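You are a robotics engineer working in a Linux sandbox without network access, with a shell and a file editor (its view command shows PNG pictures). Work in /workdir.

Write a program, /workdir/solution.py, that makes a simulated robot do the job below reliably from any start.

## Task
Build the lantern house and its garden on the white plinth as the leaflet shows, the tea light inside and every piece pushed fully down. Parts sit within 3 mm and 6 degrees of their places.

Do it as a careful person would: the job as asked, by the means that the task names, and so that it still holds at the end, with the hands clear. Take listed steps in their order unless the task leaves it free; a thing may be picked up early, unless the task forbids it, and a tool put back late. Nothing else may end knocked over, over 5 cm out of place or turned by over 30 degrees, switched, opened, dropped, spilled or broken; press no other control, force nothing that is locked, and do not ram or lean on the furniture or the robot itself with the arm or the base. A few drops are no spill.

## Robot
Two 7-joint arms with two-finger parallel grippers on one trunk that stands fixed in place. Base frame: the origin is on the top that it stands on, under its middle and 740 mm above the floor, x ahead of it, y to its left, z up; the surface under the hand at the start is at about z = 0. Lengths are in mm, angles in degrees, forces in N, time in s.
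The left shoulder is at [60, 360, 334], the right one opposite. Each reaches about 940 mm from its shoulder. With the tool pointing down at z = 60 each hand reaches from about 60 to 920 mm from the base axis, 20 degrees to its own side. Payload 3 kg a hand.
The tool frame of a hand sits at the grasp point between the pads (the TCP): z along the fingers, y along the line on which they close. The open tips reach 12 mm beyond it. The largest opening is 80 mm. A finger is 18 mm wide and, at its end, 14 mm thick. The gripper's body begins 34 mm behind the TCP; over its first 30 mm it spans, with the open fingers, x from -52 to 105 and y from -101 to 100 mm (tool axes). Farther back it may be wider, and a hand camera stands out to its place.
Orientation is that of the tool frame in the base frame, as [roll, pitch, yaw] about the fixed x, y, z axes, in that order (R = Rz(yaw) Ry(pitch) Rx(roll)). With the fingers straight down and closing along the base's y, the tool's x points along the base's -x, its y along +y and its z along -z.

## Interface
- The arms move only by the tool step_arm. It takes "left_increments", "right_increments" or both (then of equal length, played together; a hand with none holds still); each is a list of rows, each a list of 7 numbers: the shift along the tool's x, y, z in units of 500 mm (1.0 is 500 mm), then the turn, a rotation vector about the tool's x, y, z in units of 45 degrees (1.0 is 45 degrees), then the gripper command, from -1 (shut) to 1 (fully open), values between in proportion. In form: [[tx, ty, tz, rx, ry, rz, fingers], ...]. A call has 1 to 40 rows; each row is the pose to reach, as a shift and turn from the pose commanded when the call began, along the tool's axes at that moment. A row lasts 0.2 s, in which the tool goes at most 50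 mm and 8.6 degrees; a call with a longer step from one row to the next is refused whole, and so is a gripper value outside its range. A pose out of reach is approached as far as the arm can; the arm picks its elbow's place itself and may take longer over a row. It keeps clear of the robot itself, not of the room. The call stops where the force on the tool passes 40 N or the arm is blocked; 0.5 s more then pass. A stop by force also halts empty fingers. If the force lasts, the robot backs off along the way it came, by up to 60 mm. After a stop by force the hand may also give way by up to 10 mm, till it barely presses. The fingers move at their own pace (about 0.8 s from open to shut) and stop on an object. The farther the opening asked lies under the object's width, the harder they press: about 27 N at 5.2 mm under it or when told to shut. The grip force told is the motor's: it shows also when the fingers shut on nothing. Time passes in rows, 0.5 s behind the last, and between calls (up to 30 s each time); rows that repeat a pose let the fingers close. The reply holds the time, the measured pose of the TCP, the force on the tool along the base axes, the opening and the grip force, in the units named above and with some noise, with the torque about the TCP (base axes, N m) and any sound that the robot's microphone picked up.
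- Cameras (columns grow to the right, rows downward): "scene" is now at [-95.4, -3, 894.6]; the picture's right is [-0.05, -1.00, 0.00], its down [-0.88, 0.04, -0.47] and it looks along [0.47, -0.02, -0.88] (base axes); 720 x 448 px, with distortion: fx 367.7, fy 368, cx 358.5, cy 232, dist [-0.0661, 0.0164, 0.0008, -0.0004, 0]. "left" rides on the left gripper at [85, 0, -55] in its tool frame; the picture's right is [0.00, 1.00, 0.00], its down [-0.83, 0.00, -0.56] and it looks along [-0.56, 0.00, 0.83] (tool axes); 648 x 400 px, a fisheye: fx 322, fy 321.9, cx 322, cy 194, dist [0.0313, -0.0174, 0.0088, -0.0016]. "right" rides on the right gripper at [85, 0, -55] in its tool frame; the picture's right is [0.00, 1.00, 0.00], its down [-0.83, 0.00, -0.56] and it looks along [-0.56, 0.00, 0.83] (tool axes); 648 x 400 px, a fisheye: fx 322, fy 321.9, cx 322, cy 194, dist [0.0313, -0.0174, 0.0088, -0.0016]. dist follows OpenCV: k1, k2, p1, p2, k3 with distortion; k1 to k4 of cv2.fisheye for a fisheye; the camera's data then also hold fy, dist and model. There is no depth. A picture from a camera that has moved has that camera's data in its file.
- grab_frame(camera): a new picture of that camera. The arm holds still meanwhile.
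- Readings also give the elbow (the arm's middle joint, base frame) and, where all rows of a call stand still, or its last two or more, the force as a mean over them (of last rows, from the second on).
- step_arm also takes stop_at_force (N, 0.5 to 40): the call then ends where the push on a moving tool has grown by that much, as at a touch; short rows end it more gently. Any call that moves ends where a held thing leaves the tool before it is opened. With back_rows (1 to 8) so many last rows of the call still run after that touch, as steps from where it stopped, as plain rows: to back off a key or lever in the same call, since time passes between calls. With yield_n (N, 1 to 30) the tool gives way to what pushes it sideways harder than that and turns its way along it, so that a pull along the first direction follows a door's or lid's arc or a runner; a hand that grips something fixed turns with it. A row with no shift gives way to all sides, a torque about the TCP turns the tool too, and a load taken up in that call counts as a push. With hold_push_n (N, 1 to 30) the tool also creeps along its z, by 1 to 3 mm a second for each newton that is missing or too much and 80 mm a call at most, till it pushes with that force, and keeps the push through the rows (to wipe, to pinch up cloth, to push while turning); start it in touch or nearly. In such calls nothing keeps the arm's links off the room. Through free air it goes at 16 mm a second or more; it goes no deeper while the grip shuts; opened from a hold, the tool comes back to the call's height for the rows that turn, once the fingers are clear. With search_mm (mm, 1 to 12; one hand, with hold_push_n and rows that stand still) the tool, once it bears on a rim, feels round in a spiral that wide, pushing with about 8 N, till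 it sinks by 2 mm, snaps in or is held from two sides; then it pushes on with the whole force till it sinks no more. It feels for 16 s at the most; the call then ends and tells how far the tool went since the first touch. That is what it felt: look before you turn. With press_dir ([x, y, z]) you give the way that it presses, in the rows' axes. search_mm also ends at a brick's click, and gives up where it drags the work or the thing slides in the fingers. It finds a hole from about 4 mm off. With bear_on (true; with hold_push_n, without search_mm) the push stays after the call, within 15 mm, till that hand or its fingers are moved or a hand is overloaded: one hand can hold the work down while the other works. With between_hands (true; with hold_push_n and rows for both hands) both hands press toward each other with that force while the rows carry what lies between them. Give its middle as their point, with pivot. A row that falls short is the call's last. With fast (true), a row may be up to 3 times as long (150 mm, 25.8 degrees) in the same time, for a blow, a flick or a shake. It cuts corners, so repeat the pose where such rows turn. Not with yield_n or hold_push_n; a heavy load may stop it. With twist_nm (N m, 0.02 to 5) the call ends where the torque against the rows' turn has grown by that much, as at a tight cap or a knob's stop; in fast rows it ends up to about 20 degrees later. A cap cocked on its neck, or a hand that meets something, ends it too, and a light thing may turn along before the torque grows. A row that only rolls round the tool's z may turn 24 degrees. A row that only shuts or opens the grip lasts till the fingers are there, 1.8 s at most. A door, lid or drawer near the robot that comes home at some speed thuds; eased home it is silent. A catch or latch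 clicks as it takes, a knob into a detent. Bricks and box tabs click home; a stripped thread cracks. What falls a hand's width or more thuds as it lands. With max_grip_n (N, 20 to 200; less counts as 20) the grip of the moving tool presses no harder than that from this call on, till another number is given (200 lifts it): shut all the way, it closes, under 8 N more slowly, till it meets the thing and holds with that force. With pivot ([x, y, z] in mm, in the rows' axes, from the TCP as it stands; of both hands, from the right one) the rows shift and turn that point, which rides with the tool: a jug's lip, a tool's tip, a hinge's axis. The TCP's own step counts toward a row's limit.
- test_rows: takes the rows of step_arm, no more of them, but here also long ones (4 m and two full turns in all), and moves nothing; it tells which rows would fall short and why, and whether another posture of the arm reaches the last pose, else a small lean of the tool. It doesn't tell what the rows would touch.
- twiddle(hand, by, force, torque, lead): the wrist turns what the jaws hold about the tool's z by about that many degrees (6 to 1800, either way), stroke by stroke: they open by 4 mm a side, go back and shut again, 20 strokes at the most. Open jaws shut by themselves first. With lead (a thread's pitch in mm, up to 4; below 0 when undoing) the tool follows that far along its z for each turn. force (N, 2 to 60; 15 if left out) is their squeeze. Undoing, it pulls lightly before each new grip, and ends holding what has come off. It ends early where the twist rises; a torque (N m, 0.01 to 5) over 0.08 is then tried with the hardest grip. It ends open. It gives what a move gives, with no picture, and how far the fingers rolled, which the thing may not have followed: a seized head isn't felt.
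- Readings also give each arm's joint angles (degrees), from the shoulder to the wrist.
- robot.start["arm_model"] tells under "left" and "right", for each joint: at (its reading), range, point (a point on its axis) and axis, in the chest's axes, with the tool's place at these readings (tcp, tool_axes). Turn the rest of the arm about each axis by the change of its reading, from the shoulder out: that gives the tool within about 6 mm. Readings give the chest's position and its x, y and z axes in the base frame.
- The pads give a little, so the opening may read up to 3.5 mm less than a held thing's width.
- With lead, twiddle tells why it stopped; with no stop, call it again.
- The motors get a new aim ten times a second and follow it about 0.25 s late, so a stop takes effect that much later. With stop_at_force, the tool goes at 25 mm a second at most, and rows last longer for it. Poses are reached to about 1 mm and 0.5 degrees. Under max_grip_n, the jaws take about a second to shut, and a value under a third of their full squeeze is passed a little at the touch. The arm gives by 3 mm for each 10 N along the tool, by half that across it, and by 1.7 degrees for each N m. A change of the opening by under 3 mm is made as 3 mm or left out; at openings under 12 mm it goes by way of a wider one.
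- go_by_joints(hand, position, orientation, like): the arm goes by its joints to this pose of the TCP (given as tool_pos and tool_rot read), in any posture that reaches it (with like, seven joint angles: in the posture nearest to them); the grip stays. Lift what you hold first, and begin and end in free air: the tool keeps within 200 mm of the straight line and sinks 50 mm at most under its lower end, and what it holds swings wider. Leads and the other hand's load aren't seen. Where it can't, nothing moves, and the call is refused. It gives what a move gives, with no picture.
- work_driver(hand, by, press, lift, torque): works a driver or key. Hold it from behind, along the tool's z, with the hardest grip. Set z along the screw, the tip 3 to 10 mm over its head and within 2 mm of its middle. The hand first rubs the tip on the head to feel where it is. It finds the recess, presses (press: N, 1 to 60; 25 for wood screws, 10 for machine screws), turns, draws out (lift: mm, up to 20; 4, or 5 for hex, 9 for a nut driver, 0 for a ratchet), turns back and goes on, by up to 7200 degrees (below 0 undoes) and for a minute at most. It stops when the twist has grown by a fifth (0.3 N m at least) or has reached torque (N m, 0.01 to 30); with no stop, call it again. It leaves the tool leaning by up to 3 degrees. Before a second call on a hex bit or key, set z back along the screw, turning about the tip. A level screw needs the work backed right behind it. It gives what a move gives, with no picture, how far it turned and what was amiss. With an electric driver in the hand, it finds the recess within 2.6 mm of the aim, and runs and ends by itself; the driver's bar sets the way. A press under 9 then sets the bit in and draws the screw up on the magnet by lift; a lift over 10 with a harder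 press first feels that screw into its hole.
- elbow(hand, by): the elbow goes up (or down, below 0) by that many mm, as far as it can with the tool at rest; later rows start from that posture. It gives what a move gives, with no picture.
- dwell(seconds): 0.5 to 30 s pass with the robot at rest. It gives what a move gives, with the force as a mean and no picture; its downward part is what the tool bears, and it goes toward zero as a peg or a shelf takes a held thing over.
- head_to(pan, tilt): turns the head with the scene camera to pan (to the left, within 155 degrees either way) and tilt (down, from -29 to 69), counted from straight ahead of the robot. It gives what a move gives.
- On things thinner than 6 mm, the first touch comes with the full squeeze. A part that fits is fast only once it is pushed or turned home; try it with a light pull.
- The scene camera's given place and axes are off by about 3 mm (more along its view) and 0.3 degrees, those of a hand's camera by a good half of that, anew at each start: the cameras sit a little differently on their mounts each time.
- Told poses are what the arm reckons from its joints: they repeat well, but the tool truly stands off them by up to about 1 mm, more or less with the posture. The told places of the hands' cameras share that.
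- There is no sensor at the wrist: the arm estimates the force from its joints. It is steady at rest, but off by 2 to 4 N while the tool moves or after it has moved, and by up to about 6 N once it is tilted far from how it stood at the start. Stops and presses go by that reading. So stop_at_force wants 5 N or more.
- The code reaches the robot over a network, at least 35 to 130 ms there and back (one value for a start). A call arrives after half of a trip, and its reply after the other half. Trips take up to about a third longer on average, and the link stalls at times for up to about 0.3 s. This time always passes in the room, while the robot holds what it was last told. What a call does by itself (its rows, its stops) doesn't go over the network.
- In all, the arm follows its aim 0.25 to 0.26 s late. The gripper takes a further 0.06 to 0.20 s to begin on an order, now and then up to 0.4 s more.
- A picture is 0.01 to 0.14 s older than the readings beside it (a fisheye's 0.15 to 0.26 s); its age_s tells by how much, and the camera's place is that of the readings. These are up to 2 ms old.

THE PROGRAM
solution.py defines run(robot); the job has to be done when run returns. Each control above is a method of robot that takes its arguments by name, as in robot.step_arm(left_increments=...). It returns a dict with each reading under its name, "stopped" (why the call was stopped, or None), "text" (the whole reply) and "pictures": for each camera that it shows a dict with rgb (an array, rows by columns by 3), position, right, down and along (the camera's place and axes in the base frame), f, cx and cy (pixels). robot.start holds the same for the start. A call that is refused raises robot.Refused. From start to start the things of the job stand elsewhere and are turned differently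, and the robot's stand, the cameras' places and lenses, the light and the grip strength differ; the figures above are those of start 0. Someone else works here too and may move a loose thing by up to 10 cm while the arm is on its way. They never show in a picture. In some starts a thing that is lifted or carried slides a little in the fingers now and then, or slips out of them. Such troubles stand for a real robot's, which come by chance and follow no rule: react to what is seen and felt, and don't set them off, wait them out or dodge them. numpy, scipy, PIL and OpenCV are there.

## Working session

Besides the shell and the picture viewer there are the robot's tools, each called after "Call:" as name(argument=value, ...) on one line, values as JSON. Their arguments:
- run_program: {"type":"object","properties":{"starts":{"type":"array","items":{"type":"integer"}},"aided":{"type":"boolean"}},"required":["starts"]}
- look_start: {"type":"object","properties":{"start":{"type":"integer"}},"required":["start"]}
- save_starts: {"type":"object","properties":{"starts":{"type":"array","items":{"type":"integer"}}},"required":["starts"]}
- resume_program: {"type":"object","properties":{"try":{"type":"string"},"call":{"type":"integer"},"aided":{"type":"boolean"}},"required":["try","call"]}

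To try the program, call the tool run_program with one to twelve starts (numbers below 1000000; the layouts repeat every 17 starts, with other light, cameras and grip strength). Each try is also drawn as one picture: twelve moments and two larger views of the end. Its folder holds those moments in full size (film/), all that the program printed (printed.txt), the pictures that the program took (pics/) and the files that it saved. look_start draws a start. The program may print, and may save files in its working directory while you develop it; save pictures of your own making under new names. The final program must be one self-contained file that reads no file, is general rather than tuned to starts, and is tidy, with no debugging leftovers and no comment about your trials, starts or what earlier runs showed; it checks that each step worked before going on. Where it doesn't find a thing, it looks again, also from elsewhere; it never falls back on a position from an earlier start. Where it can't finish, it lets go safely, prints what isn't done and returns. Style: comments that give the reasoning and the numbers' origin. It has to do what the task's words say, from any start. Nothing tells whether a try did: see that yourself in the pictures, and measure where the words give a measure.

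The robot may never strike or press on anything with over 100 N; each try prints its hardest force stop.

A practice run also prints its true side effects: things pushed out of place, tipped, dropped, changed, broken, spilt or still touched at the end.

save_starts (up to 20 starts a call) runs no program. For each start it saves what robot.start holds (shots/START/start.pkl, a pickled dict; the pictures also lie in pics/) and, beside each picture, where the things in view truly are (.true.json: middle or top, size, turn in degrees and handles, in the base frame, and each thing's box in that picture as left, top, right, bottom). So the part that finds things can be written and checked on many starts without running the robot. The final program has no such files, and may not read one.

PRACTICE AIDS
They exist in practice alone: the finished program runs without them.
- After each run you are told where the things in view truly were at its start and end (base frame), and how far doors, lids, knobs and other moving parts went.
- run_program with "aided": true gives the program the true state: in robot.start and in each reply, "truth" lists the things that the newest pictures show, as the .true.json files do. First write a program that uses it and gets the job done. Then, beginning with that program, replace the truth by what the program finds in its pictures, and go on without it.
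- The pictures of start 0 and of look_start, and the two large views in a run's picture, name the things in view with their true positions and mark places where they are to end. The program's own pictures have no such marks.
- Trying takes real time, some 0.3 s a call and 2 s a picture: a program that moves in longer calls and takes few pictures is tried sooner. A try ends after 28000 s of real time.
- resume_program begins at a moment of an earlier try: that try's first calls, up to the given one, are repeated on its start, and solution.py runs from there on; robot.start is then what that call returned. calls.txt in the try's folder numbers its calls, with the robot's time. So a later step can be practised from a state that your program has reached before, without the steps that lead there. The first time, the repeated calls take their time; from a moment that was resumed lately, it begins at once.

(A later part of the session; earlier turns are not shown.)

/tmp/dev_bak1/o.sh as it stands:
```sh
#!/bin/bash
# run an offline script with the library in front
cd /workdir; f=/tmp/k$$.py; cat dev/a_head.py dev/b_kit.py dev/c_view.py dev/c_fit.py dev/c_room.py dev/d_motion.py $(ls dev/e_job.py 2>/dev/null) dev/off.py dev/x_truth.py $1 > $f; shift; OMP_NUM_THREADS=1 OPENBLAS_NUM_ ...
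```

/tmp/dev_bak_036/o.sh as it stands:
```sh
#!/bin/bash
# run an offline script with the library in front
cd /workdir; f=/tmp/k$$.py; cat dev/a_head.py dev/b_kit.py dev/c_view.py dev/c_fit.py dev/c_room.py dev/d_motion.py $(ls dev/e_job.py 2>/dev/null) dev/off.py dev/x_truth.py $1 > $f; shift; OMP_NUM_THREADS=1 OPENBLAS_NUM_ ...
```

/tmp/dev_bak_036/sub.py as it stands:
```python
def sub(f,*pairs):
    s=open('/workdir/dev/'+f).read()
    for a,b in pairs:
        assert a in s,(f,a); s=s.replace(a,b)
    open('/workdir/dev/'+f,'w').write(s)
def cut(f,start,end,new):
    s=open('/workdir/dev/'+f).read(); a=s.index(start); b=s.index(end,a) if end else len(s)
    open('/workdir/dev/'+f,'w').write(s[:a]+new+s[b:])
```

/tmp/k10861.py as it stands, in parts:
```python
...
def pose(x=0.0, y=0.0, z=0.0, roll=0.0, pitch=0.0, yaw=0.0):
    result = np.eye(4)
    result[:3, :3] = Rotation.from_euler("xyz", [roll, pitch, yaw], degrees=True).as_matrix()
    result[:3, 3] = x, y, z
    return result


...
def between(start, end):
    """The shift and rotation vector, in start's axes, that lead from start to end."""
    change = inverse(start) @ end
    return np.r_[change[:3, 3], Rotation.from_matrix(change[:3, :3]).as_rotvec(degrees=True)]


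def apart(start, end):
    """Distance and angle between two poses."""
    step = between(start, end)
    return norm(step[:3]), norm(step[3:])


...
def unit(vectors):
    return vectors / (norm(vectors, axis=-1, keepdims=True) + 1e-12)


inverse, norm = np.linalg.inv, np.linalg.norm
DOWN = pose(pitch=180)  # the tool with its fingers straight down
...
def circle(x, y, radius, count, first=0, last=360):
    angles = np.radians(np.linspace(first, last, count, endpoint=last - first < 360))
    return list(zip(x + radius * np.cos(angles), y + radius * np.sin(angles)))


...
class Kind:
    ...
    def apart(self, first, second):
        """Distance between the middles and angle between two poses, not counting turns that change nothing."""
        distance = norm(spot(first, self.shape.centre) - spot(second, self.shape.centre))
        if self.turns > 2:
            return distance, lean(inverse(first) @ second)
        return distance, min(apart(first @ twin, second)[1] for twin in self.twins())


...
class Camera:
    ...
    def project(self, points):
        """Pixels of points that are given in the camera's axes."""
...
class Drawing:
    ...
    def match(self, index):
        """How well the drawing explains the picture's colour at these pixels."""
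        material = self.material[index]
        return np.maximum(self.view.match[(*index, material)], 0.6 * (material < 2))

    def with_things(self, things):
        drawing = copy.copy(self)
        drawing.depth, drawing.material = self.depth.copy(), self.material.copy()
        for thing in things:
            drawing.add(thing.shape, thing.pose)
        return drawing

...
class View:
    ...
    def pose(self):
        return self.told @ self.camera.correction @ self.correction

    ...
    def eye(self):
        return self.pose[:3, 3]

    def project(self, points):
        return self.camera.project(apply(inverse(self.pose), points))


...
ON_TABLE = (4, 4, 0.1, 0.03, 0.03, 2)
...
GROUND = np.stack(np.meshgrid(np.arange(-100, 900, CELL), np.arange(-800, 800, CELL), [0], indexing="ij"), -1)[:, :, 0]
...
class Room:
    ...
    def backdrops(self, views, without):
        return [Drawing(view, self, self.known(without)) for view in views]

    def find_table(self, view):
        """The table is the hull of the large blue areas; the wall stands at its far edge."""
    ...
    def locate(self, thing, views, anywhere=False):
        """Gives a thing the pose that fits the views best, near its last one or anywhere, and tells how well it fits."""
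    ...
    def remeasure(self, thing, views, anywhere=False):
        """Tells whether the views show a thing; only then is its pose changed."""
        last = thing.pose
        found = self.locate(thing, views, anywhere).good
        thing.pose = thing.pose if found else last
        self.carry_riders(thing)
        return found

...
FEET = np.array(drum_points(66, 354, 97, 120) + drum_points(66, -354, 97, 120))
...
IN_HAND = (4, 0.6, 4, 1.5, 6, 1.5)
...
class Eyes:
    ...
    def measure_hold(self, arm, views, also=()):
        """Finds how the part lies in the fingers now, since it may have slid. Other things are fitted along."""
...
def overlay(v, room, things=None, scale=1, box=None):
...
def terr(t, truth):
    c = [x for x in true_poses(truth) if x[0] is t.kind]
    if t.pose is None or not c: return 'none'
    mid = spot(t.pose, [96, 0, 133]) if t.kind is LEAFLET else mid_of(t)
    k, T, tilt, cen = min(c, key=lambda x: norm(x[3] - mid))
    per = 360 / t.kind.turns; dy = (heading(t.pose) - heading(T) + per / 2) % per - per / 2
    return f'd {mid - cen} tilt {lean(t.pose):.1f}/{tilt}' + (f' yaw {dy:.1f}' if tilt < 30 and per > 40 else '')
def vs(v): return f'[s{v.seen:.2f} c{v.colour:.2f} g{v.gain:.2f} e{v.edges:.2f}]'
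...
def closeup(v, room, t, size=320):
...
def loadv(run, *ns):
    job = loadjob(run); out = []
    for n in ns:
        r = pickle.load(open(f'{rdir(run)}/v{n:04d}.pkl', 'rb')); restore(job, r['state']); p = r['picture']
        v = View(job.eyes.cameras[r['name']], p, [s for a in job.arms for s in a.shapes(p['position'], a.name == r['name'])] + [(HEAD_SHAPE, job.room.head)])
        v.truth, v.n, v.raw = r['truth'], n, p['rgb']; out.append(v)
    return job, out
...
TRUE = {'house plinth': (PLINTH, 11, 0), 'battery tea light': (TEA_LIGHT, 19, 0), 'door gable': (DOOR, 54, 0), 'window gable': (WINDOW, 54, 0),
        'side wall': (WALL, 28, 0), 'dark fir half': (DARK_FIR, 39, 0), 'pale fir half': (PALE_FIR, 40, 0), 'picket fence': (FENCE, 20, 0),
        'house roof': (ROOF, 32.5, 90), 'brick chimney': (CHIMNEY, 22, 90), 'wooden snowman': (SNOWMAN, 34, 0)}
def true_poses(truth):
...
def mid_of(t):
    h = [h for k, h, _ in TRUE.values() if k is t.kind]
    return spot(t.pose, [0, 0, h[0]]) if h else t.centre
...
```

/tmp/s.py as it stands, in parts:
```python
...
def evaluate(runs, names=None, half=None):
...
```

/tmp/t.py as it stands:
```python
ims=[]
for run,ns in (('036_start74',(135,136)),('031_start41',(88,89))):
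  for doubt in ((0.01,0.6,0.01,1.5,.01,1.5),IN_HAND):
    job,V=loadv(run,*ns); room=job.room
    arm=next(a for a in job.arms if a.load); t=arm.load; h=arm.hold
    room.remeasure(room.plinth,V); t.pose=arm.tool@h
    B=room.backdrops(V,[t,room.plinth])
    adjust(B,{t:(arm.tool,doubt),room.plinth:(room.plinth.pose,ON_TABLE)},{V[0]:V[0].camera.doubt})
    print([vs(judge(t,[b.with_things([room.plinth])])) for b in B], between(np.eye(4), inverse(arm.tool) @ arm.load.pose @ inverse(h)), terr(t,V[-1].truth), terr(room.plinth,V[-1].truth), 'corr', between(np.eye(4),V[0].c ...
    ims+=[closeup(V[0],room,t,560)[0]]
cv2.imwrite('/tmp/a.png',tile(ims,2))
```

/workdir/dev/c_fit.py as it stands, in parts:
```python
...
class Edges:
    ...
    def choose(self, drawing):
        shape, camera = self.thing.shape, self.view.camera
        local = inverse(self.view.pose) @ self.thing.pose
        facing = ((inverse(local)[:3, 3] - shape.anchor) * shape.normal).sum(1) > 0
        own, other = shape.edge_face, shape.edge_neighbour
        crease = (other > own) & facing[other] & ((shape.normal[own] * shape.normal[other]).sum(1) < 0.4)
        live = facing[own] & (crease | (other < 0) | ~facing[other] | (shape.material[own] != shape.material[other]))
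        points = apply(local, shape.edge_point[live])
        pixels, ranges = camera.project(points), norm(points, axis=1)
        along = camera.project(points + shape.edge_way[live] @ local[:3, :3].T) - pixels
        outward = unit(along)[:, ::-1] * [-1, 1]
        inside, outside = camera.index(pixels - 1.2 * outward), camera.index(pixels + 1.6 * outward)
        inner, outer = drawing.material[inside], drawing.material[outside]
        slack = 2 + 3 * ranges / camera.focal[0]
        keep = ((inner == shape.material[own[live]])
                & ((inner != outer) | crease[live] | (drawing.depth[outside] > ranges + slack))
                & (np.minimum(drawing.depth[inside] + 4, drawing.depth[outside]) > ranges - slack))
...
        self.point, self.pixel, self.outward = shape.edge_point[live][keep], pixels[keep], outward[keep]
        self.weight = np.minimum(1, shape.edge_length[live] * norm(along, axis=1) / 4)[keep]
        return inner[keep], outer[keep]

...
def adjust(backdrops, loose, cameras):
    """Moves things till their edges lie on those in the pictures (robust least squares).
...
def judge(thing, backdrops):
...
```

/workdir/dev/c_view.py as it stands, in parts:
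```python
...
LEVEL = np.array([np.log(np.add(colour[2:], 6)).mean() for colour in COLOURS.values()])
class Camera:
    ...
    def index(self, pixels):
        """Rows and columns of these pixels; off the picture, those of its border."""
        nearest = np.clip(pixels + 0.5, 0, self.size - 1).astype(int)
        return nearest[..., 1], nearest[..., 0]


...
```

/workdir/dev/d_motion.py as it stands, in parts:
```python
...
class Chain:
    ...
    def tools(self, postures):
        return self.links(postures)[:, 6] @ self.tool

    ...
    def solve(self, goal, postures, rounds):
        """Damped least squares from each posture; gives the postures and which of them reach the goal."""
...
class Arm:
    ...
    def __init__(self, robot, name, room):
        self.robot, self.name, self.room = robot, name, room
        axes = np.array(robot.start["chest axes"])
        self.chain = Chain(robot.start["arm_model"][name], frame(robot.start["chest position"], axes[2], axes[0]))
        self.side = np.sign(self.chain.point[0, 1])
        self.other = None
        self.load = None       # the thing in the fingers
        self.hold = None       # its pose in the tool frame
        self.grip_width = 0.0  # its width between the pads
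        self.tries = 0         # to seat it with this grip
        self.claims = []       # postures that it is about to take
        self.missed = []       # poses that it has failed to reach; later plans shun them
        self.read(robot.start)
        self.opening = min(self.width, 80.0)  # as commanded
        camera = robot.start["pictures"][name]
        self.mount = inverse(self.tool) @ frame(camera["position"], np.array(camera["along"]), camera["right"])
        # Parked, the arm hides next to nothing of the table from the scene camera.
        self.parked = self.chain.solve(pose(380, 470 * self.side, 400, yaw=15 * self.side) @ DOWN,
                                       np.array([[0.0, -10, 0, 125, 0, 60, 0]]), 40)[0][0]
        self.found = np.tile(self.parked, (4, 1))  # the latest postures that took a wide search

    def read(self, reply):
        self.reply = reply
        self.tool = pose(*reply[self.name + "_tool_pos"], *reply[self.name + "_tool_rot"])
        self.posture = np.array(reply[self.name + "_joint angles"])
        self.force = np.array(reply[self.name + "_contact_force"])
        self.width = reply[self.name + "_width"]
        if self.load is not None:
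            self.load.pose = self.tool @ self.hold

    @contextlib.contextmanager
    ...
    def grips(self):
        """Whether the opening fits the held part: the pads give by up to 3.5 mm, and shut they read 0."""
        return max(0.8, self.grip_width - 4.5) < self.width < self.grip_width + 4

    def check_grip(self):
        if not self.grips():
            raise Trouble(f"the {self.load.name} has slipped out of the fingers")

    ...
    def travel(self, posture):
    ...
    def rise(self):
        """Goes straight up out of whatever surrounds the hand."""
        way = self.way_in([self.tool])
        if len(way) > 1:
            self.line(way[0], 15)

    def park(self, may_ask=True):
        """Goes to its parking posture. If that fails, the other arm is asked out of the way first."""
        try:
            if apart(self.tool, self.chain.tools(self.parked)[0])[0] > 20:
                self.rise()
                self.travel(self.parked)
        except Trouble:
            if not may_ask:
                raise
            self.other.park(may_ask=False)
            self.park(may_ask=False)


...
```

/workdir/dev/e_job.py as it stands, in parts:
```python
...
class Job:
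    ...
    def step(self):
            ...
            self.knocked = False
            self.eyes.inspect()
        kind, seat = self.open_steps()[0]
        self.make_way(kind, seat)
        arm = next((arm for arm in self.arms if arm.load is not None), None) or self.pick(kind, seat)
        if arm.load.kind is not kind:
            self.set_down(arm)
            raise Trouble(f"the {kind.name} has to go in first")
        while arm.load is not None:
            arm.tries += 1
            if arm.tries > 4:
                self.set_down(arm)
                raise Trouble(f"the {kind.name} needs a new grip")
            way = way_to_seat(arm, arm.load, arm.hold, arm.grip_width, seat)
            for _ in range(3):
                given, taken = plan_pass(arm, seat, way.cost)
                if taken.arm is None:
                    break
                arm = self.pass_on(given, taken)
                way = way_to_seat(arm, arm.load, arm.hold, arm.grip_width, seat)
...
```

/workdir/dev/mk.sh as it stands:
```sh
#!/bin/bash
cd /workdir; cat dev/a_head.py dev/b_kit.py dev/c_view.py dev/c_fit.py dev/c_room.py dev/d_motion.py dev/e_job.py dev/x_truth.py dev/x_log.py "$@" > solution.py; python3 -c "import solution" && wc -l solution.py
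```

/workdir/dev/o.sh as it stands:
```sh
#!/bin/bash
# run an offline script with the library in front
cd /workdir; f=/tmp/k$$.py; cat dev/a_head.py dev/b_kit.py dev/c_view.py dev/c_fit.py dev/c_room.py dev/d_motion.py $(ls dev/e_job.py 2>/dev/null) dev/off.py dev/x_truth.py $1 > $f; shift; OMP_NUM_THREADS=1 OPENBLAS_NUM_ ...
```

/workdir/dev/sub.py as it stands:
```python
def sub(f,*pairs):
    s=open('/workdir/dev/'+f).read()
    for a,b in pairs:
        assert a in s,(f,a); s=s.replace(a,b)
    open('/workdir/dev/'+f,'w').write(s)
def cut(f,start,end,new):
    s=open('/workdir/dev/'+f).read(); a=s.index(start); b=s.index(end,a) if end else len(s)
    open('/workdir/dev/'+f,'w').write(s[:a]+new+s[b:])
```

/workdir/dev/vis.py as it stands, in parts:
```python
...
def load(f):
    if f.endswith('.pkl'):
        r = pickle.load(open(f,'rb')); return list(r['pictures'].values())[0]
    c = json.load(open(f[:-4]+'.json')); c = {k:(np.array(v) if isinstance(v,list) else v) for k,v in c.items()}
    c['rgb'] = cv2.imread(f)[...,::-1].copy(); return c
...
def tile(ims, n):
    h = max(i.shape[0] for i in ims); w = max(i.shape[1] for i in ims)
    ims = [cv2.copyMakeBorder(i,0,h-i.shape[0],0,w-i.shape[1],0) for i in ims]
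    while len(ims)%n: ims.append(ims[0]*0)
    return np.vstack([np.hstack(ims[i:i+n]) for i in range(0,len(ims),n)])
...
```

View /tmp/a.png

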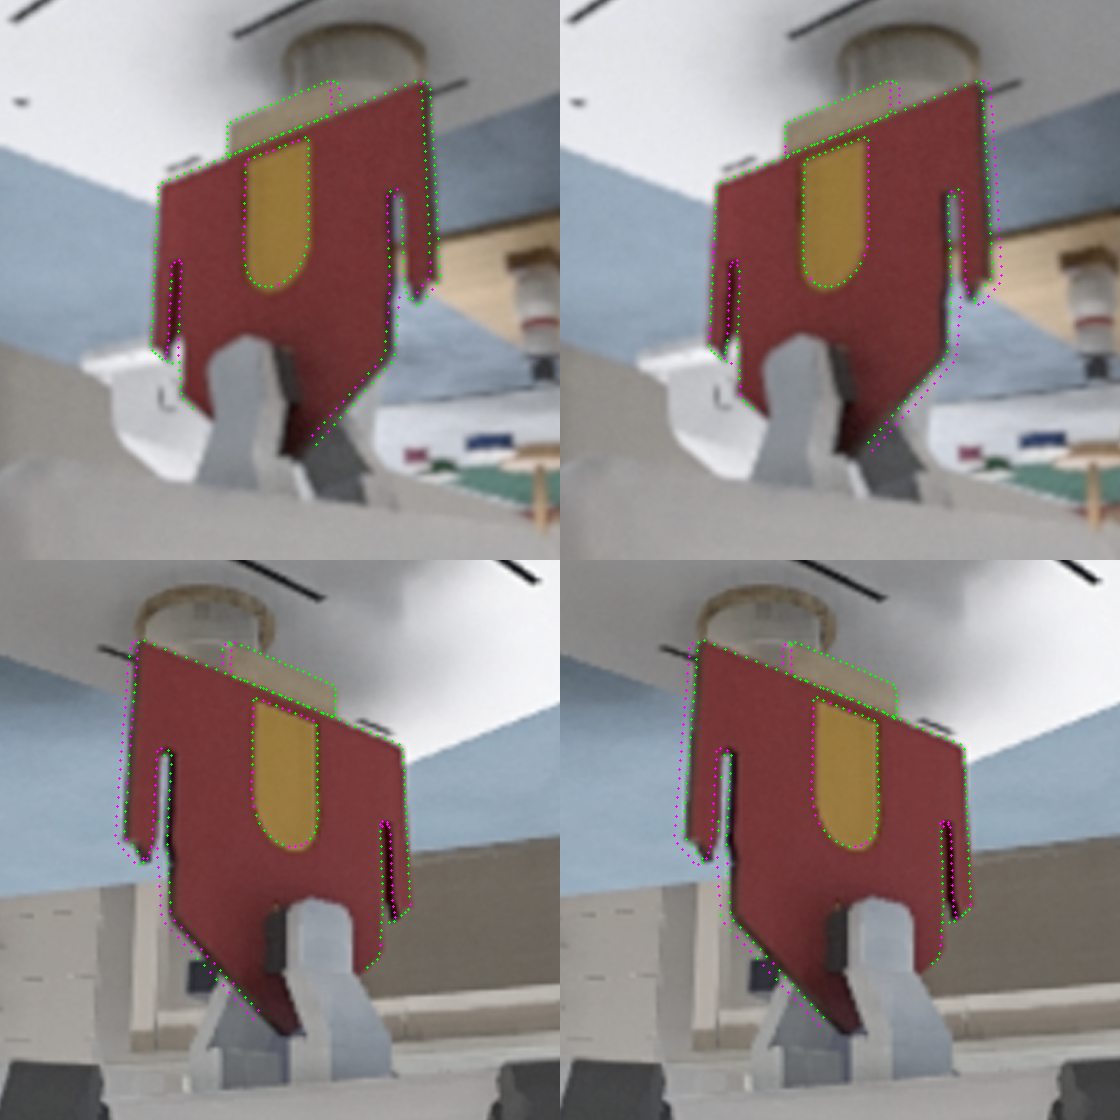

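```bash
cd /workdir; grep -n "LEVEL" dev/c_view.py; PYTHONPATH=dev python3 - <<'E'
from sub import *
sub('c_fit.py',("""        self.point, self.pixel, self.outward = shape""","""        # The faint edge between a dark face and a narrow rim would be taken for the strong one beside it.
        faint = ((other >= 0) & facing[other])[live] & ((inner == outer) | (np.maximum(LEVEL[inner], LEVEL[outer]) < 4))
        keep &= ~faint | ((drawing.material[camera.index(pixels - 4.5 * outward)] == inner)
                          & (drawing.material[camera.index(pixels + 4.5 * outward)] == outer))
        self.point, self.pixel, self.outward = shape"""))
E
echo 'print(dict(zip(MATERIALS,LEVEL.round(2).tolist())))' > /tmp/q.py; dev/o.sh /tmp/q.py
cat dev/t_hold2.py - > /tmp/t.py <<'E'
R=evaluate(['031*','032*','036*'],half=int(sys.argv[1])); pickle.dump(R,open(f'/tmp/h{sys.argv[1]}.pkl','wb'))
E
time (dev/o.sh /tmp/t.py 0 & dev/o.sh /tmp/t.py 1; wait); dev/o.sh /tmp/s.py; cat dev/t_replay.py
```

```text
43:LEVEL = np.array([np.log(np.add(colour[2:], 6)).mean() for colour in COLOURS.values()])
{'unknown': 4.41, 'print': 5.2, 'table': 4.67, 'white': 5.01, 'wood': 4.68, 'burnt': 3.16, 'brown': 3.97, 'red': 3.97, 'blue': 3.94, 'yellow': 4.38, 'dark green': 3.64, 'pale green': 4.07, 'brick': 4.21, 'scarlet': 4.31, 'black': 3.52}
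tea light      32 mean [-0.34 -0.11  0.35] sd [0.63 0.52 0.34] max [2.28 1.03 0.86] edges 0.748
window gable   31 mean [-0.09 -0.17 -0.3 ] sd [0.45 0.44 0.25] max [0.94 1.04 0.8 ] edges 0.89
side wall      53 mean [0.09 0.03 0.15] sd [0.38 0.47 0.32] max [1.3  1.25 0.8 ] edges 0.895
dark fir half  52 mean [-0.1  -0.03 -0.27] sd [0.42 0.46 0.33] max [0.89 1.17 0.96] edges 0.897
pale fir half  44 mean [-0.39 -0.14 -0.39] sd [0.76 0.48 0.48] max [2.15 1.04 1.18] edges 0.803
picket fence   48 mean [-0.02  0.   -0.12] sd [0.44 0.44 0.32] max [0.85 0.9  0.73] edges 0.862
snowman        26 mean [-0.02 -0.02 -0.15] sd [0.51 0.41 0.33] max [1.12 0.93 0.72] edges 0.78
door gable     33 mean [-0.02 -0.16 -0.27] sd [0.43 0.43 0.27] max [0.96 1.06 0.93] edges 0.892
roof           30 mean [ 0.02 -0.13  0.66] sd [0.43 0.52 0.3 ] max [1.11 1.17 1.17] edges 0.738
chimney        30 mean [-0.03 -0.13 -0.03] sd [0.62 0.6  0.34] max [1.83 2.16 0.82] edges 0.82
031_start48 chimney [304, 305] 0.75 [ 1.83 -2.16  0.45]
036_start70 tea light [123, 124] 0.68 [-2.28  0.09 -0.49]
031_start44 pale fir half [528, 529] 0.78 [ 2.15 -0.45  0.51]
032_start51 pale fir half [504, 505] 0.69 [-2.11 -0.6  -0.74]
036_start84 pale fir half [811, 812] 0.85 [-2.07  0.59 -0.66]
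031_start49 pale fir half [495, 496] 0.7 [-1.52 -1.04 -0.15]
032_start65 pale fir half [431, 432] 0.76 [-1.57 -0.93 -0.47]
036_start74 pale fir half [651, 652] 0.8 [-1.51 -0.83 -0.58]
031_start39 pale fir half [435, 436] 0.81 [-1.61 -0.46 -0.08]
032_start65 side wall [234, 235] 0.9 [ 1.3  -0.92  0.19]
032_start53 tea light [91, 92] 0.8 [-1.36  0.76 -0.04]
031_start41 pale fir half [391, 392] 0.87 [-1.32  0.46 -0.59]
import re, collections
def rel(job, t, truth):
    """error of the part less that of the plinth at the same place"""
    T = truepose(t, truth); e = t.centre - spot(T, t.shape.centre)
    return e
stats = collections.defaultdict(list); verbose = '-v' in sys.argv
only = [a[2:] for a in sys.argv[1:] if a.startswith('--')]
for run in [r for a in sys.argv[1:] if a[0] != '-' for r in sorted(glob.glob('/workdir/runs/' + a))]:
    seen = collections.Counter()
    for line in open(run + '/log.txt'):
        m = re.match(r'  (locate\*?|hold|confirm) ([a-z ]+) \[([\d, ]+)\]', line)
        if not m or m[2] in ('plinth', 'leaflet') or 'board' in m[2]: continue
        if only and not any(o in m[1] + ' ' + m[2] for o in only): continue
        what, name, ns = m[1], m[2], eval('[' + m[3] + ']')
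        seen[what, name] += 1
        if seen[what, name] > 2 or (what == 'locate*' and not only): continue
        job, V = loadv(run, *ns); room = job.room; truth = V[-1].truth
        cands = [t for t in room.parts if t.name == name and t.base is not room.plinth]
        try:
            if what == 'hold':
                arm = [a for a in job.arms if a.load is not None][0]; t = arm.load
                room.locate(room.plinth, V); job.eyes.measure_hold(arm, V, [room.plinth]); vd = job.eyes.verdict
            elif what == 'confirm':
                kind, seat = job.open_steps()[0]; t = min(cands, key=lambda t: norm(t.centre - (room.plinth.pose @ seat)[:3, 3]))
                try: job.confirm(t, seat, V)
                except Trouble: pass
                vd = job.last[0]
            else:
                at = re.search(r'\] \[([-\d. ]+)\] yaw', line)
                t = cands[0] if len(cands) == 1 or not at else min(cands, key=lambda t: 999 if t.pose is None else norm(t.centre - np.array(at[1].split(), float)))
                room.locate(t, V, what == 'locate*'); vd = room.results[0][1]
        except Trouble as e: print(run[-12:], what, name, ns, e); continue
        if t.pose is None: print(run[-12:], what, name, ns, 'lost', vs(vd)); continue
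        c = [x for x in true_poses(truth) if x[0] is t.kind]
        if not c: continue
        e = t.centre - min(c, key=lambda x: norm(x[3] - t.centre))[3]
        e = spot(twist(job.last[1]), t.shape.centre) - t.shape.centre if what == 'confirm' else e @ pose(yaw=heading(t.pose))[:3, :3]
        if verbose: print(run[-12:], what, name, ns, vs(vd), e, terr(t, truth))
        if norm(e) < 15: stats[what, name].append([*e, vd.edges])
for k, v in sorted(stats.items()):
    v = np.array(v); print(f'{k[0]:8}{k[1]:15} n{len(v):3} rms', np.sqrt((v[:, :3] ** 2).mean(0)), f'z {v[:,2].mean():.2f} max {np.abs(v[:,:3]).max(0)} e {v[:,3].mean():.2f} min {v[:,3].min():.2f}')
real	3m11.581s
user	6m13.527s
sys	0m2.796s
```

```bash
cd /workdir; sed -i 's/LEVEL\[outer\]) < 4))/LEVEL[outer]) < 4.1))/' dev/c_fit.py
cat dev/t_hold2.py - > /tmp/t.py <<'E'
R=evaluate(['031*','032*','036*'],('pale fir half','chimney'),half=int(sys.argv[1])); pickle.dump(R,open(f'/tmp/h{sys.argv[1]}.pkl','wb'))
E
time (dev/o.sh /tmp/t.py 0 & dev/o.sh /tmp/t.py 1; wait); dev/o.sh /tmp/s.py
cat > /tmp/t.py <<'E'
ims=[]
for run,ns in (('031_start48',(304,305)),('036_start70',(123,124)),('031_start44',(528,529)),('032_start51',(504,505)),('036_start84',(811,812)),('032_start65',(431,432))):
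    job,V=loadv(run,*ns); room=job.room
    arm=next(a for a in job.arms if a.load); t=arm.load; h=arm.hold
    print('prior',terr(t,V[-1].truth))
    room.remeasure(room.plinth,V); job.eyes.measure_hold(arm,V,[room.plinth])
    B=room.backdrops(V,[t,room.plinth])
    adjust(B,{t:(arm.tool,IN_HAND),room.plinth:(room.plinth.pose,ON_TABLE)},{V[0]:V[0].camera.doubt})
    print([vs(judge(t,[b.with_things([room.plinth])])) for b in B], between(np.eye(4), inverse(arm.tool) @ arm.load.pose @ inverse(h)), terr(t,V[-1].truth), terr(room.plinth,V[-1].truth), 'corr', between(np.eye(4),V[0].correction))
    ims+=[closeup(v,room,t,320)[0] for v in V]
cv2.imwrite('/tmp/a.png',tile(ims,4))
E
dev/o.sh /tmp/t.py
```

```text
pale fir half  44 mean [-0.37 -0.15 -0.38] sd [0.49 0.44 0.37] max [1.43 1.07 1.17] edges 0.883
chimney        30 mean [ 0.03 -0.11 -0.03] sd [0.62 0.46 0.35] max [1.59 0.99 0.82] edges 0.819
031_start48 chimney [304, 305] 0.76 [ 1.59 -0.69  0.4 ]
032_start65 pale fir half [431, 432] 0.85 [-1.25 -1.07 -0.28]
031_start39 pale fir half [435, 436] 0.9 [-1.43 -0.55  0.05]
036_start74 pale fir half [651, 652] 0.9 [-1.26 -0.81 -0.22]
031_start41 chimney [286, 287] 0.91 [-1.31  0.27 -0.24]
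031_start41 pale fir half [391, 392] 0.93 [-1.19  0.42 -0.39]
032_start67 chimney [289, 290] 0.8 [ 1.19 -0.05 -0.26]
031_start45 chimney [313, 314] 0.87 [-0.6  -0.99  0.45]
031_start43 pale fir half [467, 468] 0.9 [-0.73 -0.84 -0.53]
031_start41 pale fir half [427, 428] 0.86 [ 0.46 -0.98 -0.76]
031_start49 pale fir half [495, 496] 0.88 [-0.8  -0.72  0.04]
031_start38 chimney [297, 298] 0.8 [ 0.68 -0.8   0.14]
prior d [-0.08 -1.28  1.81] tilt 0.3/1 yaw 0.2
['[s0.71 c0.95 g0.77 e0.84]', '[s0.70 c0.97 g0.36 e0.67]'] [ 1.64  1.32  0.75  0.96 -3.62 -0.45] d [-0.92 -2.03  0.45] tilt 3.5/1 yaw -0.2 d [-2.29 -0.94  0.  ] tilt 0.0/0 yaw -0.0 corr [-1.73  0.01 -0.14 -0.01 -0.07  0.01]
prior d [ 0.12 -0.18  0.1 ] tilt 0.5/1
['[s0.62 c0.95 g0.06 e0.64]', '[s0.74 c0.80 g0.19 e0.68]'] [-2.17 -0.55  0.51  0.01  4.16 -0.  ] d [-1.09  0.08 -0.09] tilt 4.0/1 d [1.16 0.56 0.43] tilt 0.0/0 yaw -0.4 corr [-0.05  0.18 -0.19 -0.02  0.    0.06]
prior d [-0.06  1.09 -0.1 ] tilt 0.4/0 yaw -0.1
['[s0.92 c0.76 g0.30 e0.85]', '[s0.96 c0.94 g0.91 e0.86]'] [ 0.33  1.21 -0.23  0.29  0.11  0.22] d [-1.18  0.66  0.13] tilt 0.1/0 yaw -0.3 d [-0.61  1.34 -0.02] tilt 0.0/0 yaw -0.3 corr [-0.84  0.06 -0.31 -0.   -0.02 -0.02]
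prior d [ 1.08 -1.23  2.2 ] tilt 0.4/5 yaw -0.0
['[s0.93 c0.87 g0.75 e0.96]', '[s0.99 c0.95 g0.91 e0.83]'] [0.53 0.51 3.53 5.4  0.87 0.07] d [ 0.49 -0.49 -1.29] tilt 5.2/5 yaw 0.0 d [-0.07  0.28 -0.16] tilt 0.0/0 yaw -0.2 corr [ 0.03 -0.76  0.34  0.01  0.06 -0.02]
prior d [ 0.77 -0.24  1.74] tilt 0.3/0 yaw 0.1
['[s0.68 c0.78 g0.70 e0.85]', '[s0.99 c0.98 g0.81 e0.94]'] [ 0.59 -0.74  2.23 -0.25  0.85 -0.12] d [ 0.18  0.34 -0.48] tilt 1.0/0 yaw 0.3 d [ 0.74 -0.12 -0.1 ] tilt 0.0/0 yaw -0.0 corr [-0.18 -0.11 -0.18 -0.01  0.04  0.03]
prior d [ 1.98 -0.81  0.17] tilt 0.4/0 yaw 0.1
['[s0.66 c0.83 g0.69 e0.82]', '[s0.96 c0.94 g0.90 e0.85]'] [-1.3  -0.63  0.5   0.15  0.25 -0.62] d [ 0.96  0.17 -0.32] tilt 0.2/0 yaw 0.7 d [ 2.38  0.84 -0.01] tilt 0.0/0 yaw 0.4 corr [-0.16 -0.47 -0.85  0.    0.02 -0.01]
real	0m30.081s
user	0m56.585s
sys	0m0.971s
```

View /tmp/a.png

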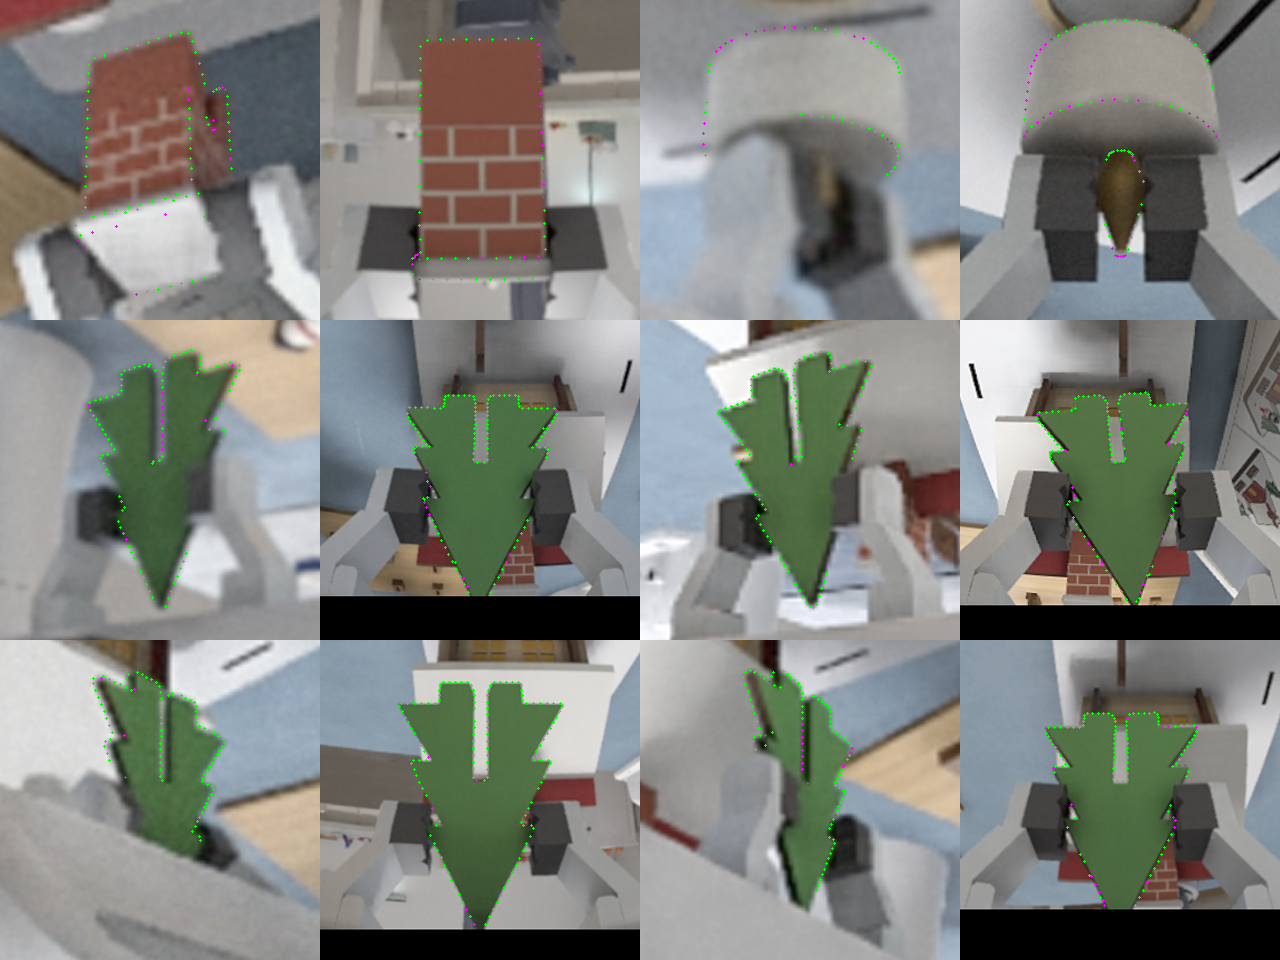

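```bash
cd /workdir; cat > dev/t_loc.py <<'E'
R=[]; i=0
for run in [r for a in ('036*','02[5-9]*','030*','031*') for r in sorted(glob.glob('/workdir/runs/' + a))]:
    if not os.path.exists(run+'/log.txt') or not os.path.exists(run+'/start.pkl'): continue
    cnt={}
    for line in open(run + '/log.txt'):
        m = re.match(r'  locate\* ([a-z ]+) \[([\d, ]+)\] (\w+) \[s.* e([\d.]+)\] \[([^\]]*)\].*TRUE d \[([^\]]*)\]', line)
        if not m or not any(w in m[1] for w in ('gable','fir','fence','chimney','snowman')): continue
        olderr=norm(np.array(m[6].split(),float))
        key=m[1],olderr>6; cnt[key]=cnt.get(key,0)+1
        if cnt[key]>(4 if olderr>6 else 0 if m[1] in ('chimney','snowman') else 1): continue
        i+=1
        if i%2!=int(sys.argv[1]): continue
        ns=eval('['+m[2]+']')
        try: job,V=loadv(run,*ns)
        except Exception as e: continue
        room=job.room
        c=[t for t in room.parts if t.name==m[1] and t.base is None]
        if not c: continue
        t=c[0]; v=room.locate(t,V,True)
        tr=[x for x in true_poses(V[-1].truth) if x[0] is t.kind]
        R.append((run[-11:],m[1],ns,m[3],float(m[4]),olderr,bool(v.good),v.edges,min(norm(x[3]-mid_of(t)) for x in tr)))
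pickle.dump(R,open(f'/tmp/l{sys.argv[1]}.pkl','wb'))
E
time (dev/o.sh dev/t_loc.py 0 & dev/o.sh dev/t_loc.py 1; wait)
cat > /tmp/ls.py <<'E'
import pickle,numpy as np
R=sum((pickle.load(open(f'/tmp/l{i}.pkl','rb')) for i in (0,1)),[])
print(len(R))
for nv in (1,2):
  S=[r for r in R if len(r[2])==nv]
  for lab,e,d in (('old',4,5),('new',7,8)):
    a=sorted(round(float(r[e]),2) for r in S if r[d]<6); b=sorted(round(float(r[e]),2) for r in S if r[d]>=6)
    print(nv,lab,'right',len(a),a[:8],'wrong',len(b),b[-10:])
for r in R:
    if r[6] and r[8]>6: print(*r[:5],round(r[5]),round(r[7],2),round(r[8]))
E
python3 /tmp/ls.py
```

```text
54
1 old right 0 [] wrong 27 [0.55, 0.58, 0.7, 0.72, 0.72, 0.76, 0.77, 0.79, 0.79, 0.83]
1 new right 0 [] wrong 27 [0.44, 0.61, 0.66, 0.72, 0.72, 0.76, 0.79, 0.79, 0.81, 0.86]
2 old right 17 [0.75, 0.76, 0.77, 0.77, 0.78, 0.79, 0.8, 0.8] wrong 10 [0.17, 0.19, 0.19, 0.23, 0.48, 0.51, 0.56, 0.6, 0.62, 0.71]
2 new right 18 [0.77, 0.77, 0.78, 0.78, 0.79, 0.79, 0.79, 0.82] wrong 9 [0.18, 0.19, 0.26, 0.47, 0.49, 0.51, 0.55, 0.63, 0.68]
028_start29 chimney [7] False 0.7 26 0.86 8
031_start38 chimney [7] True 0.79 12 0.81 10
031_start44 chimney [7] True 0.76 15 0.72 15
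031_start50 chimney [7] True 0.83 13 0.76 15
036_start69 chimney [7] True 0.77 11 0.79 8
036_start78 chimney [7] True 0.72 14 0.72 13
028_start29 chimney [31] False 0.72 24 0.66 19
031_start47 snowman [40] True 0.55 8 0.61 7
031_start48 chimney [7] True 0.79 9 0.79 12
real	1m13.008s
user	2m9.686s
sys	0m2.743s
```

```bash
cd /workdir; PYTHONPATH=dev python3 - <<'E'
from sub import *
sub('d_motion.py',
("""        self.reply = reply
""","""        self.reply = reply  # DEV
        held = self.load is not None and self.grips()  # a part that slips out is remembered where it left the hand
"""),
("""        if self.load is not None:
            self.load.pose = self.tool @ self.hold
""","""        if held:
            self.load.pose = self.tool @ self.hold
"""),
("""        # Parked, the arm hides next to nothing of the table from the scene camera.
        self.parked = self.chain.solve(pose(380, 470 * self.side, 400, yaw=15 * self.side) @ DOWN,
                                       np.array([[0.0, -10, 0, 125, 0, 60, 0]]), 40)[0][0]
""","""        # Parked, the arm hides next to nothing from the scene camera. With a load it waits lower and farther in.
        self.parked, self.waiting = (
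            self.chain.solve(pose(380, y * self.side, z, yaw=15 * self.side) @ DOWN,
                             np.array([[0.0, -10, 0, 125, 0, 60, 0]]), 40)[0][0] for y, z in ((470, 400), (300, 290)))
"""),
("""        try:
            if apart(self.tool, self.chain.tools(self.parked)[0])[0] > 20:
                self.rise()
                self.travel(self.parked)
""","""        posture = self.parked if self.load is None else self.waiting
        try:
            if apart(self.tool, self.chain.tools(posture)[0])[0] > 20:
                self.rise()
                self.travel(posture)
"""))
sub('e_job.py',("""        while arm.load is not None:
            arm.tries += 1
""","""        while arm.load is not None:
            arm.check_grip()
            arm.tries += 1
"""))
E
grep -n "\.reply\|\.force" dev/[a-e]_*.py
for r in 75 78; do echo "--- $r"; grep -v "  pass\|^OFF\|^      #" runs/036_start$r/log.txt | tail -8 | cut -c1-170; ls runs/036_start$r/s*.pkl | tail -2; done; grep -v "  pass\|^OFF\|^      #" runs/036_start73/log.txt | tail -7 | cut -c1-170
```

```text
dev/d_motion.py:166:        self.reply = reply  # DEV
dev/d_motion.py:170:        self.force = np.array(reply[self.name + "_contact_force"])
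--- 75
  #600 shove inf None 5.6s
Trying again, as there was no room to grip the side wall.
== #600 side wall t=1214.9 cpu=306
  locate* side wall [610, 614] True [s1.00 c0.92 g0.90 e0.89] [ 85.5 -28.3   1.8] yaw -160 lean 90 TRUE d [ 1.5  1.7 -0.2] tilt 90 [7.2 7.2 7.2] 1.7s
  locate side wall [610, 614] True [s1.00 c0.92 g0.91 e0.89] [ 85.5 -28.3   1.8] yaw -160 lean 90 TRUE d [ 1.5  1.7 -0.2] tilt 90 [7.2] 0.1s
  plan inf None 0.2s
  #614 shove inf None 7.0s
Stopped, as there was no room to grip the side wall. Not done: side wall, roof, chimney, dark fir half, dark fir half, pale fir half, pale fir half, picket fence, picket 
runs/036_start75/s0600.pkl
runs/036_start75/start.pkl
--- 78
  #652 shove inf None 3.5s
Trying again, as there was no room to grip the dark fir half.
== #652 dark fir half t=1247.0 cpu=302
  locate* dark fir half [659, 662] True [s0.99 c0.92 g0.37 e0.88] [490.9  64.6  22.4] yaw -167 lean 96 TRUE d [-0.   0.1 -0.6] tilt 96 [5.7 4.6 2.8] 1.6s
  locate dark fir half [659, 662] True [s0.99 c0.92 g0.37 e0.88] [490.9  64.5  22.4] yaw -167 lean 96 TRUE d [-0.   0.  -0.6] tilt 96 [5.8] 0.1s
  plan inf None 0.1s
  #662 shove inf None 3.1s
Stopped, as there was no room to grip the dark fir half. Not done: dark fir half, pale fir half, pale fir half, picket fence, picket fence, snowman.
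runs/036_start78/s0652.pkl
runs/036_start78/start.pkl
Trying again, as there was no room to grip the tea light.
== #530 tea light t=1277.3 cpu=523
  locate* tea light [538, 540] True [s0.30 c1.00 g0.71 e0.69] [-18.2  24.5  24.1] yaw 95 lean 62 TRUE d [-137.2  504.5    5.1] tilt 0 [4.9 4.9 4.9] 5.4s
  locate tea light [538, 540] True [s0.31 c0.99 g0.70 e0.70] [-17.7  24.5  24.5] yaw 95 lean 63 TRUE d [-136.7  504.5    5.5] tilt 0 [4.9 4.9] 0.3s
  plan inf None 1.7s
  #540 shove inf None 18.7s
Stopped, as there was no room to grip the tea light. Not done: tea light, door gable, window gable, side wall, side wall, roof, chimney, dark fir half, dark fir half, pal
```

```bash
cd /workdir; sed -i 's/        self.force = np.array(reply\[self.name + "_contact_force"\])/&  # DEV/' dev/d_motion.py; cat > /tmp/t.py <<'E'
ims=[]
for run,ns in (('036_start75',(610,614)),('036_start78',(659,662))):
    job,V=loadv(run,*ns); ims+=[overlay(v,job.room,[]) for v in V]
best=[]
for f in sorted(glob.glob('runs/036_start73/v0[12]*.pkl')):
    n=int(f[-8:-4]); r=pickle.load(open(f,'rb')); p=r['picture']
    d=np.array([119,-480,19])-p['position']
    if r['name']!='scene' and unit(d)@p['along']>0.6: best.append((round(norm(d)),n,round(np.degrees(np.arccos(unit(d)@p['along'])))))
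print(sorted(best))
job,V=loadv('036_start73',*[b[1] for b in sorted(best)[:2]])
for v in V:
    im=overlay(v,job.room,[]); cv2.circle(im,tuple(np.int32(v.project(np.array([[119,-480,19.]]))[0]).tolist()),25,(0,0,255),1); ims.append(im)
cv2.imwrite('/tmp/a.png',tile(ims,2))
E
dev/o.sh /tmp/t.py
```

```text
[(358, 203, 38), (447, 206, 29), (450, 159, 51), (450, 237, 51), (505, 170, 22), (505, 248, 22), (547, 173, 18), (547, 251, 18), (566, 187, 51), (566, 285, 51), (608, 278, 53), (702, 275, 38), (707, 137, 37), (714, 125, 49), (714, 269, 49), (771, 163, 43), (795, 100, 13), (850, 212, 33), (1225, 180, 53)]
```

View /tmp/a.png

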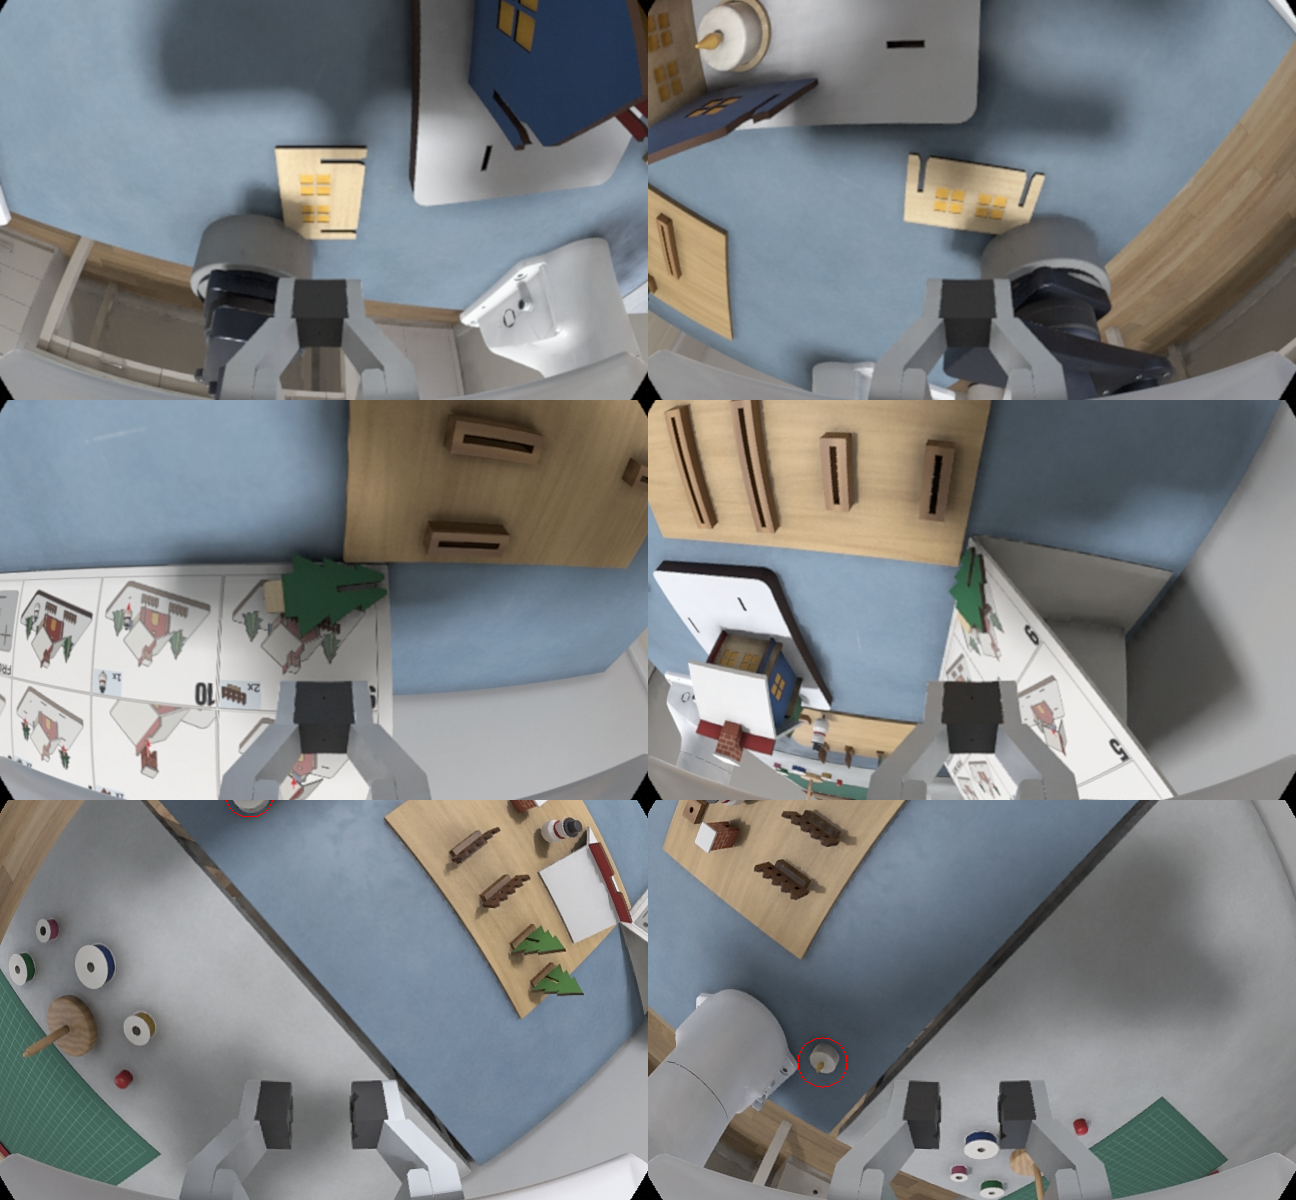

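```bash
cd /workdir; cat dev/c_view.py | sed -n '/^class Drawing/,$p'; cat > /tmp/t.py <<'E'
ims=[]
for run in ('036_start73','036_start69','036_start78','036_start84'):
    job,(v,)=loadv(run,7); room=job.room; room.find_table(v)
    px=v.project(GROUND); im=cv2.remap(np.uint8(np.clip(v.rgb,0,255))[...,::-1].copy(),np.float32(px),None,cv2.INTER_LINEAR)
    c,_=cv2.findContours(np.uint8(room.table),cv2.RETR_LIST,cv2.CHAIN_APPROX_NONE); cv2.drawContours(im,c,-1,(0,255,0),1)
    cv2.polylines(im,[np.int32(cv2.boxPoints(cv2.minAreaRect(c[0])))],True,(0,0,255))
    for p in FEET[FEET[:,2]==0][::3]: cv2.circle(im,(int((p[1]+800)/4),int((p[0]+100)/4)),0,(255,0,255))
    ims.append(cv2.resize(im[::-1,::-1],None,fx=1.6,fy=1.6))
cv2.imwrite('/tmp/a.png',tile(ims,2))
E
dev/o.sh /tmp/t.py
```

```text
class Drawing:
    """What a view should show: for each pixel the material and its distance."""

    def __init__(self, view, room, things):
        self.view = view
        rays = view.camera.rays @ view.pose[:3, :3].T.astype(np.float32)
        self.depth = np.float32(view.eye[2]) / np.maximum(-rays[..., 2], 1e-3)
        ground = view.eye + rays * self.depth[..., None]
        self.material = room.on_table(ground).astype(np.uint8) * MATERIALS.index("table")
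        for thing in things:
            self.add(thing.shape, thing.pose)
        for shape, place in view.robot:
            self.add(shape, place)
        self.depth[~view.camera.lit] = self.depth[:2] = self.depth[-2:] = self.depth[:, :2] = self.depth[:, -2:] = 0

    def match(self, index):
        """How well the drawing explains the picture's colour at these pixels."""
        material = self.material[index]
        return np.maximum(self.view.match[(*index, material)], 0.6 * (material < 2))

    def with_things(self, things):
        drawing = copy.copy(self)
        drawing.depth, drawing.material = self.depth.copy(), self.material.copy()
        for thing in things:
            drawing.add(thing.shape, thing.pose)
        return drawing

    def add(self, shape, place):
        camera, local = self.view.camera, inverse(self.view.pose) @ place
        normals = shape.normal @ local[:3, :3].T
        offsets = (normals * apply(local, shape.anchor)).sum(1)
        for face in np.flatnonzero(offsets < 0):
            outline = apply(local, shape.outlines[face])
            ranges = norm(outline, axis=1)
            if (outline[:, 2] / ranges).max() < 0.35:
                continue
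            pixels = camera.project(outline)
            low, high = np.maximum(pixels.min(0), 0).astype(int), np.minimum(pixels.max(0) + 2, camera.size).astype(int)
            if (high <= low).any():
                continue
            window = np.s_[low[1]:high[1], low[0]:high[0]]
            mask = cv2.fillPoly(np.zeros((high - low)[::-1], np.uint8), [np.int32((pixels - low) * 16)], 1, shift=4)
            depth = offsets[face] / np.minimum(camera.rays[window] @ normals[face], -1e-6)
            # At a grazing face's border the plane's depth runs off, so it is kept within the face's own.
            depth = np.clip(depth, ranges.min() - np.ptp(outline, axis=0).max() / 2, ranges.max())
            nearer = (mask > 0) & (depth < self.depth[window] + 0.01)
            self.depth[window][nearer] = depth[nearer]
            self.material[window][nearer] = shape.material[face]


class View:
    """One picture, where it was taken from, and the parts of the robot that stood in it."""

    def __init__(self, camera, picture, robot):
        self.camera, self.robot = camera, robot
        self.told = frame(picture["position"], np.array(picture["along"]), picture["right"])
        self.correction = np.eye(4)  # the arm's own error in this posture
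        # Where one channel is clipped all are, so that overexposed white stays white.
        self.rgb = np.minimum(picture["rgb"] * camera.gains, 255 * camera.gains.min())
        # Light (about the square of the grey level) blurs evenly across an edge, so edges are sought in it.
        self.contrast = np.dstack([(self.rgb @ np.float32([0.3, 0.59, 0.11])) ** 2, *tints(self.rgb)[:2]])
        self.match = colour_match(cv2.GaussianBlur(self.rgb, (0, 0), 0.5))

    @property
    def pose(self):
        return self.told @ self.camera.correction @ self.correction

    @property
    def eye(self):
        return self.pose[:3, 3]

    def project(self, points):
        return self.camera.project(apply(inverse(self.pose), points))
```

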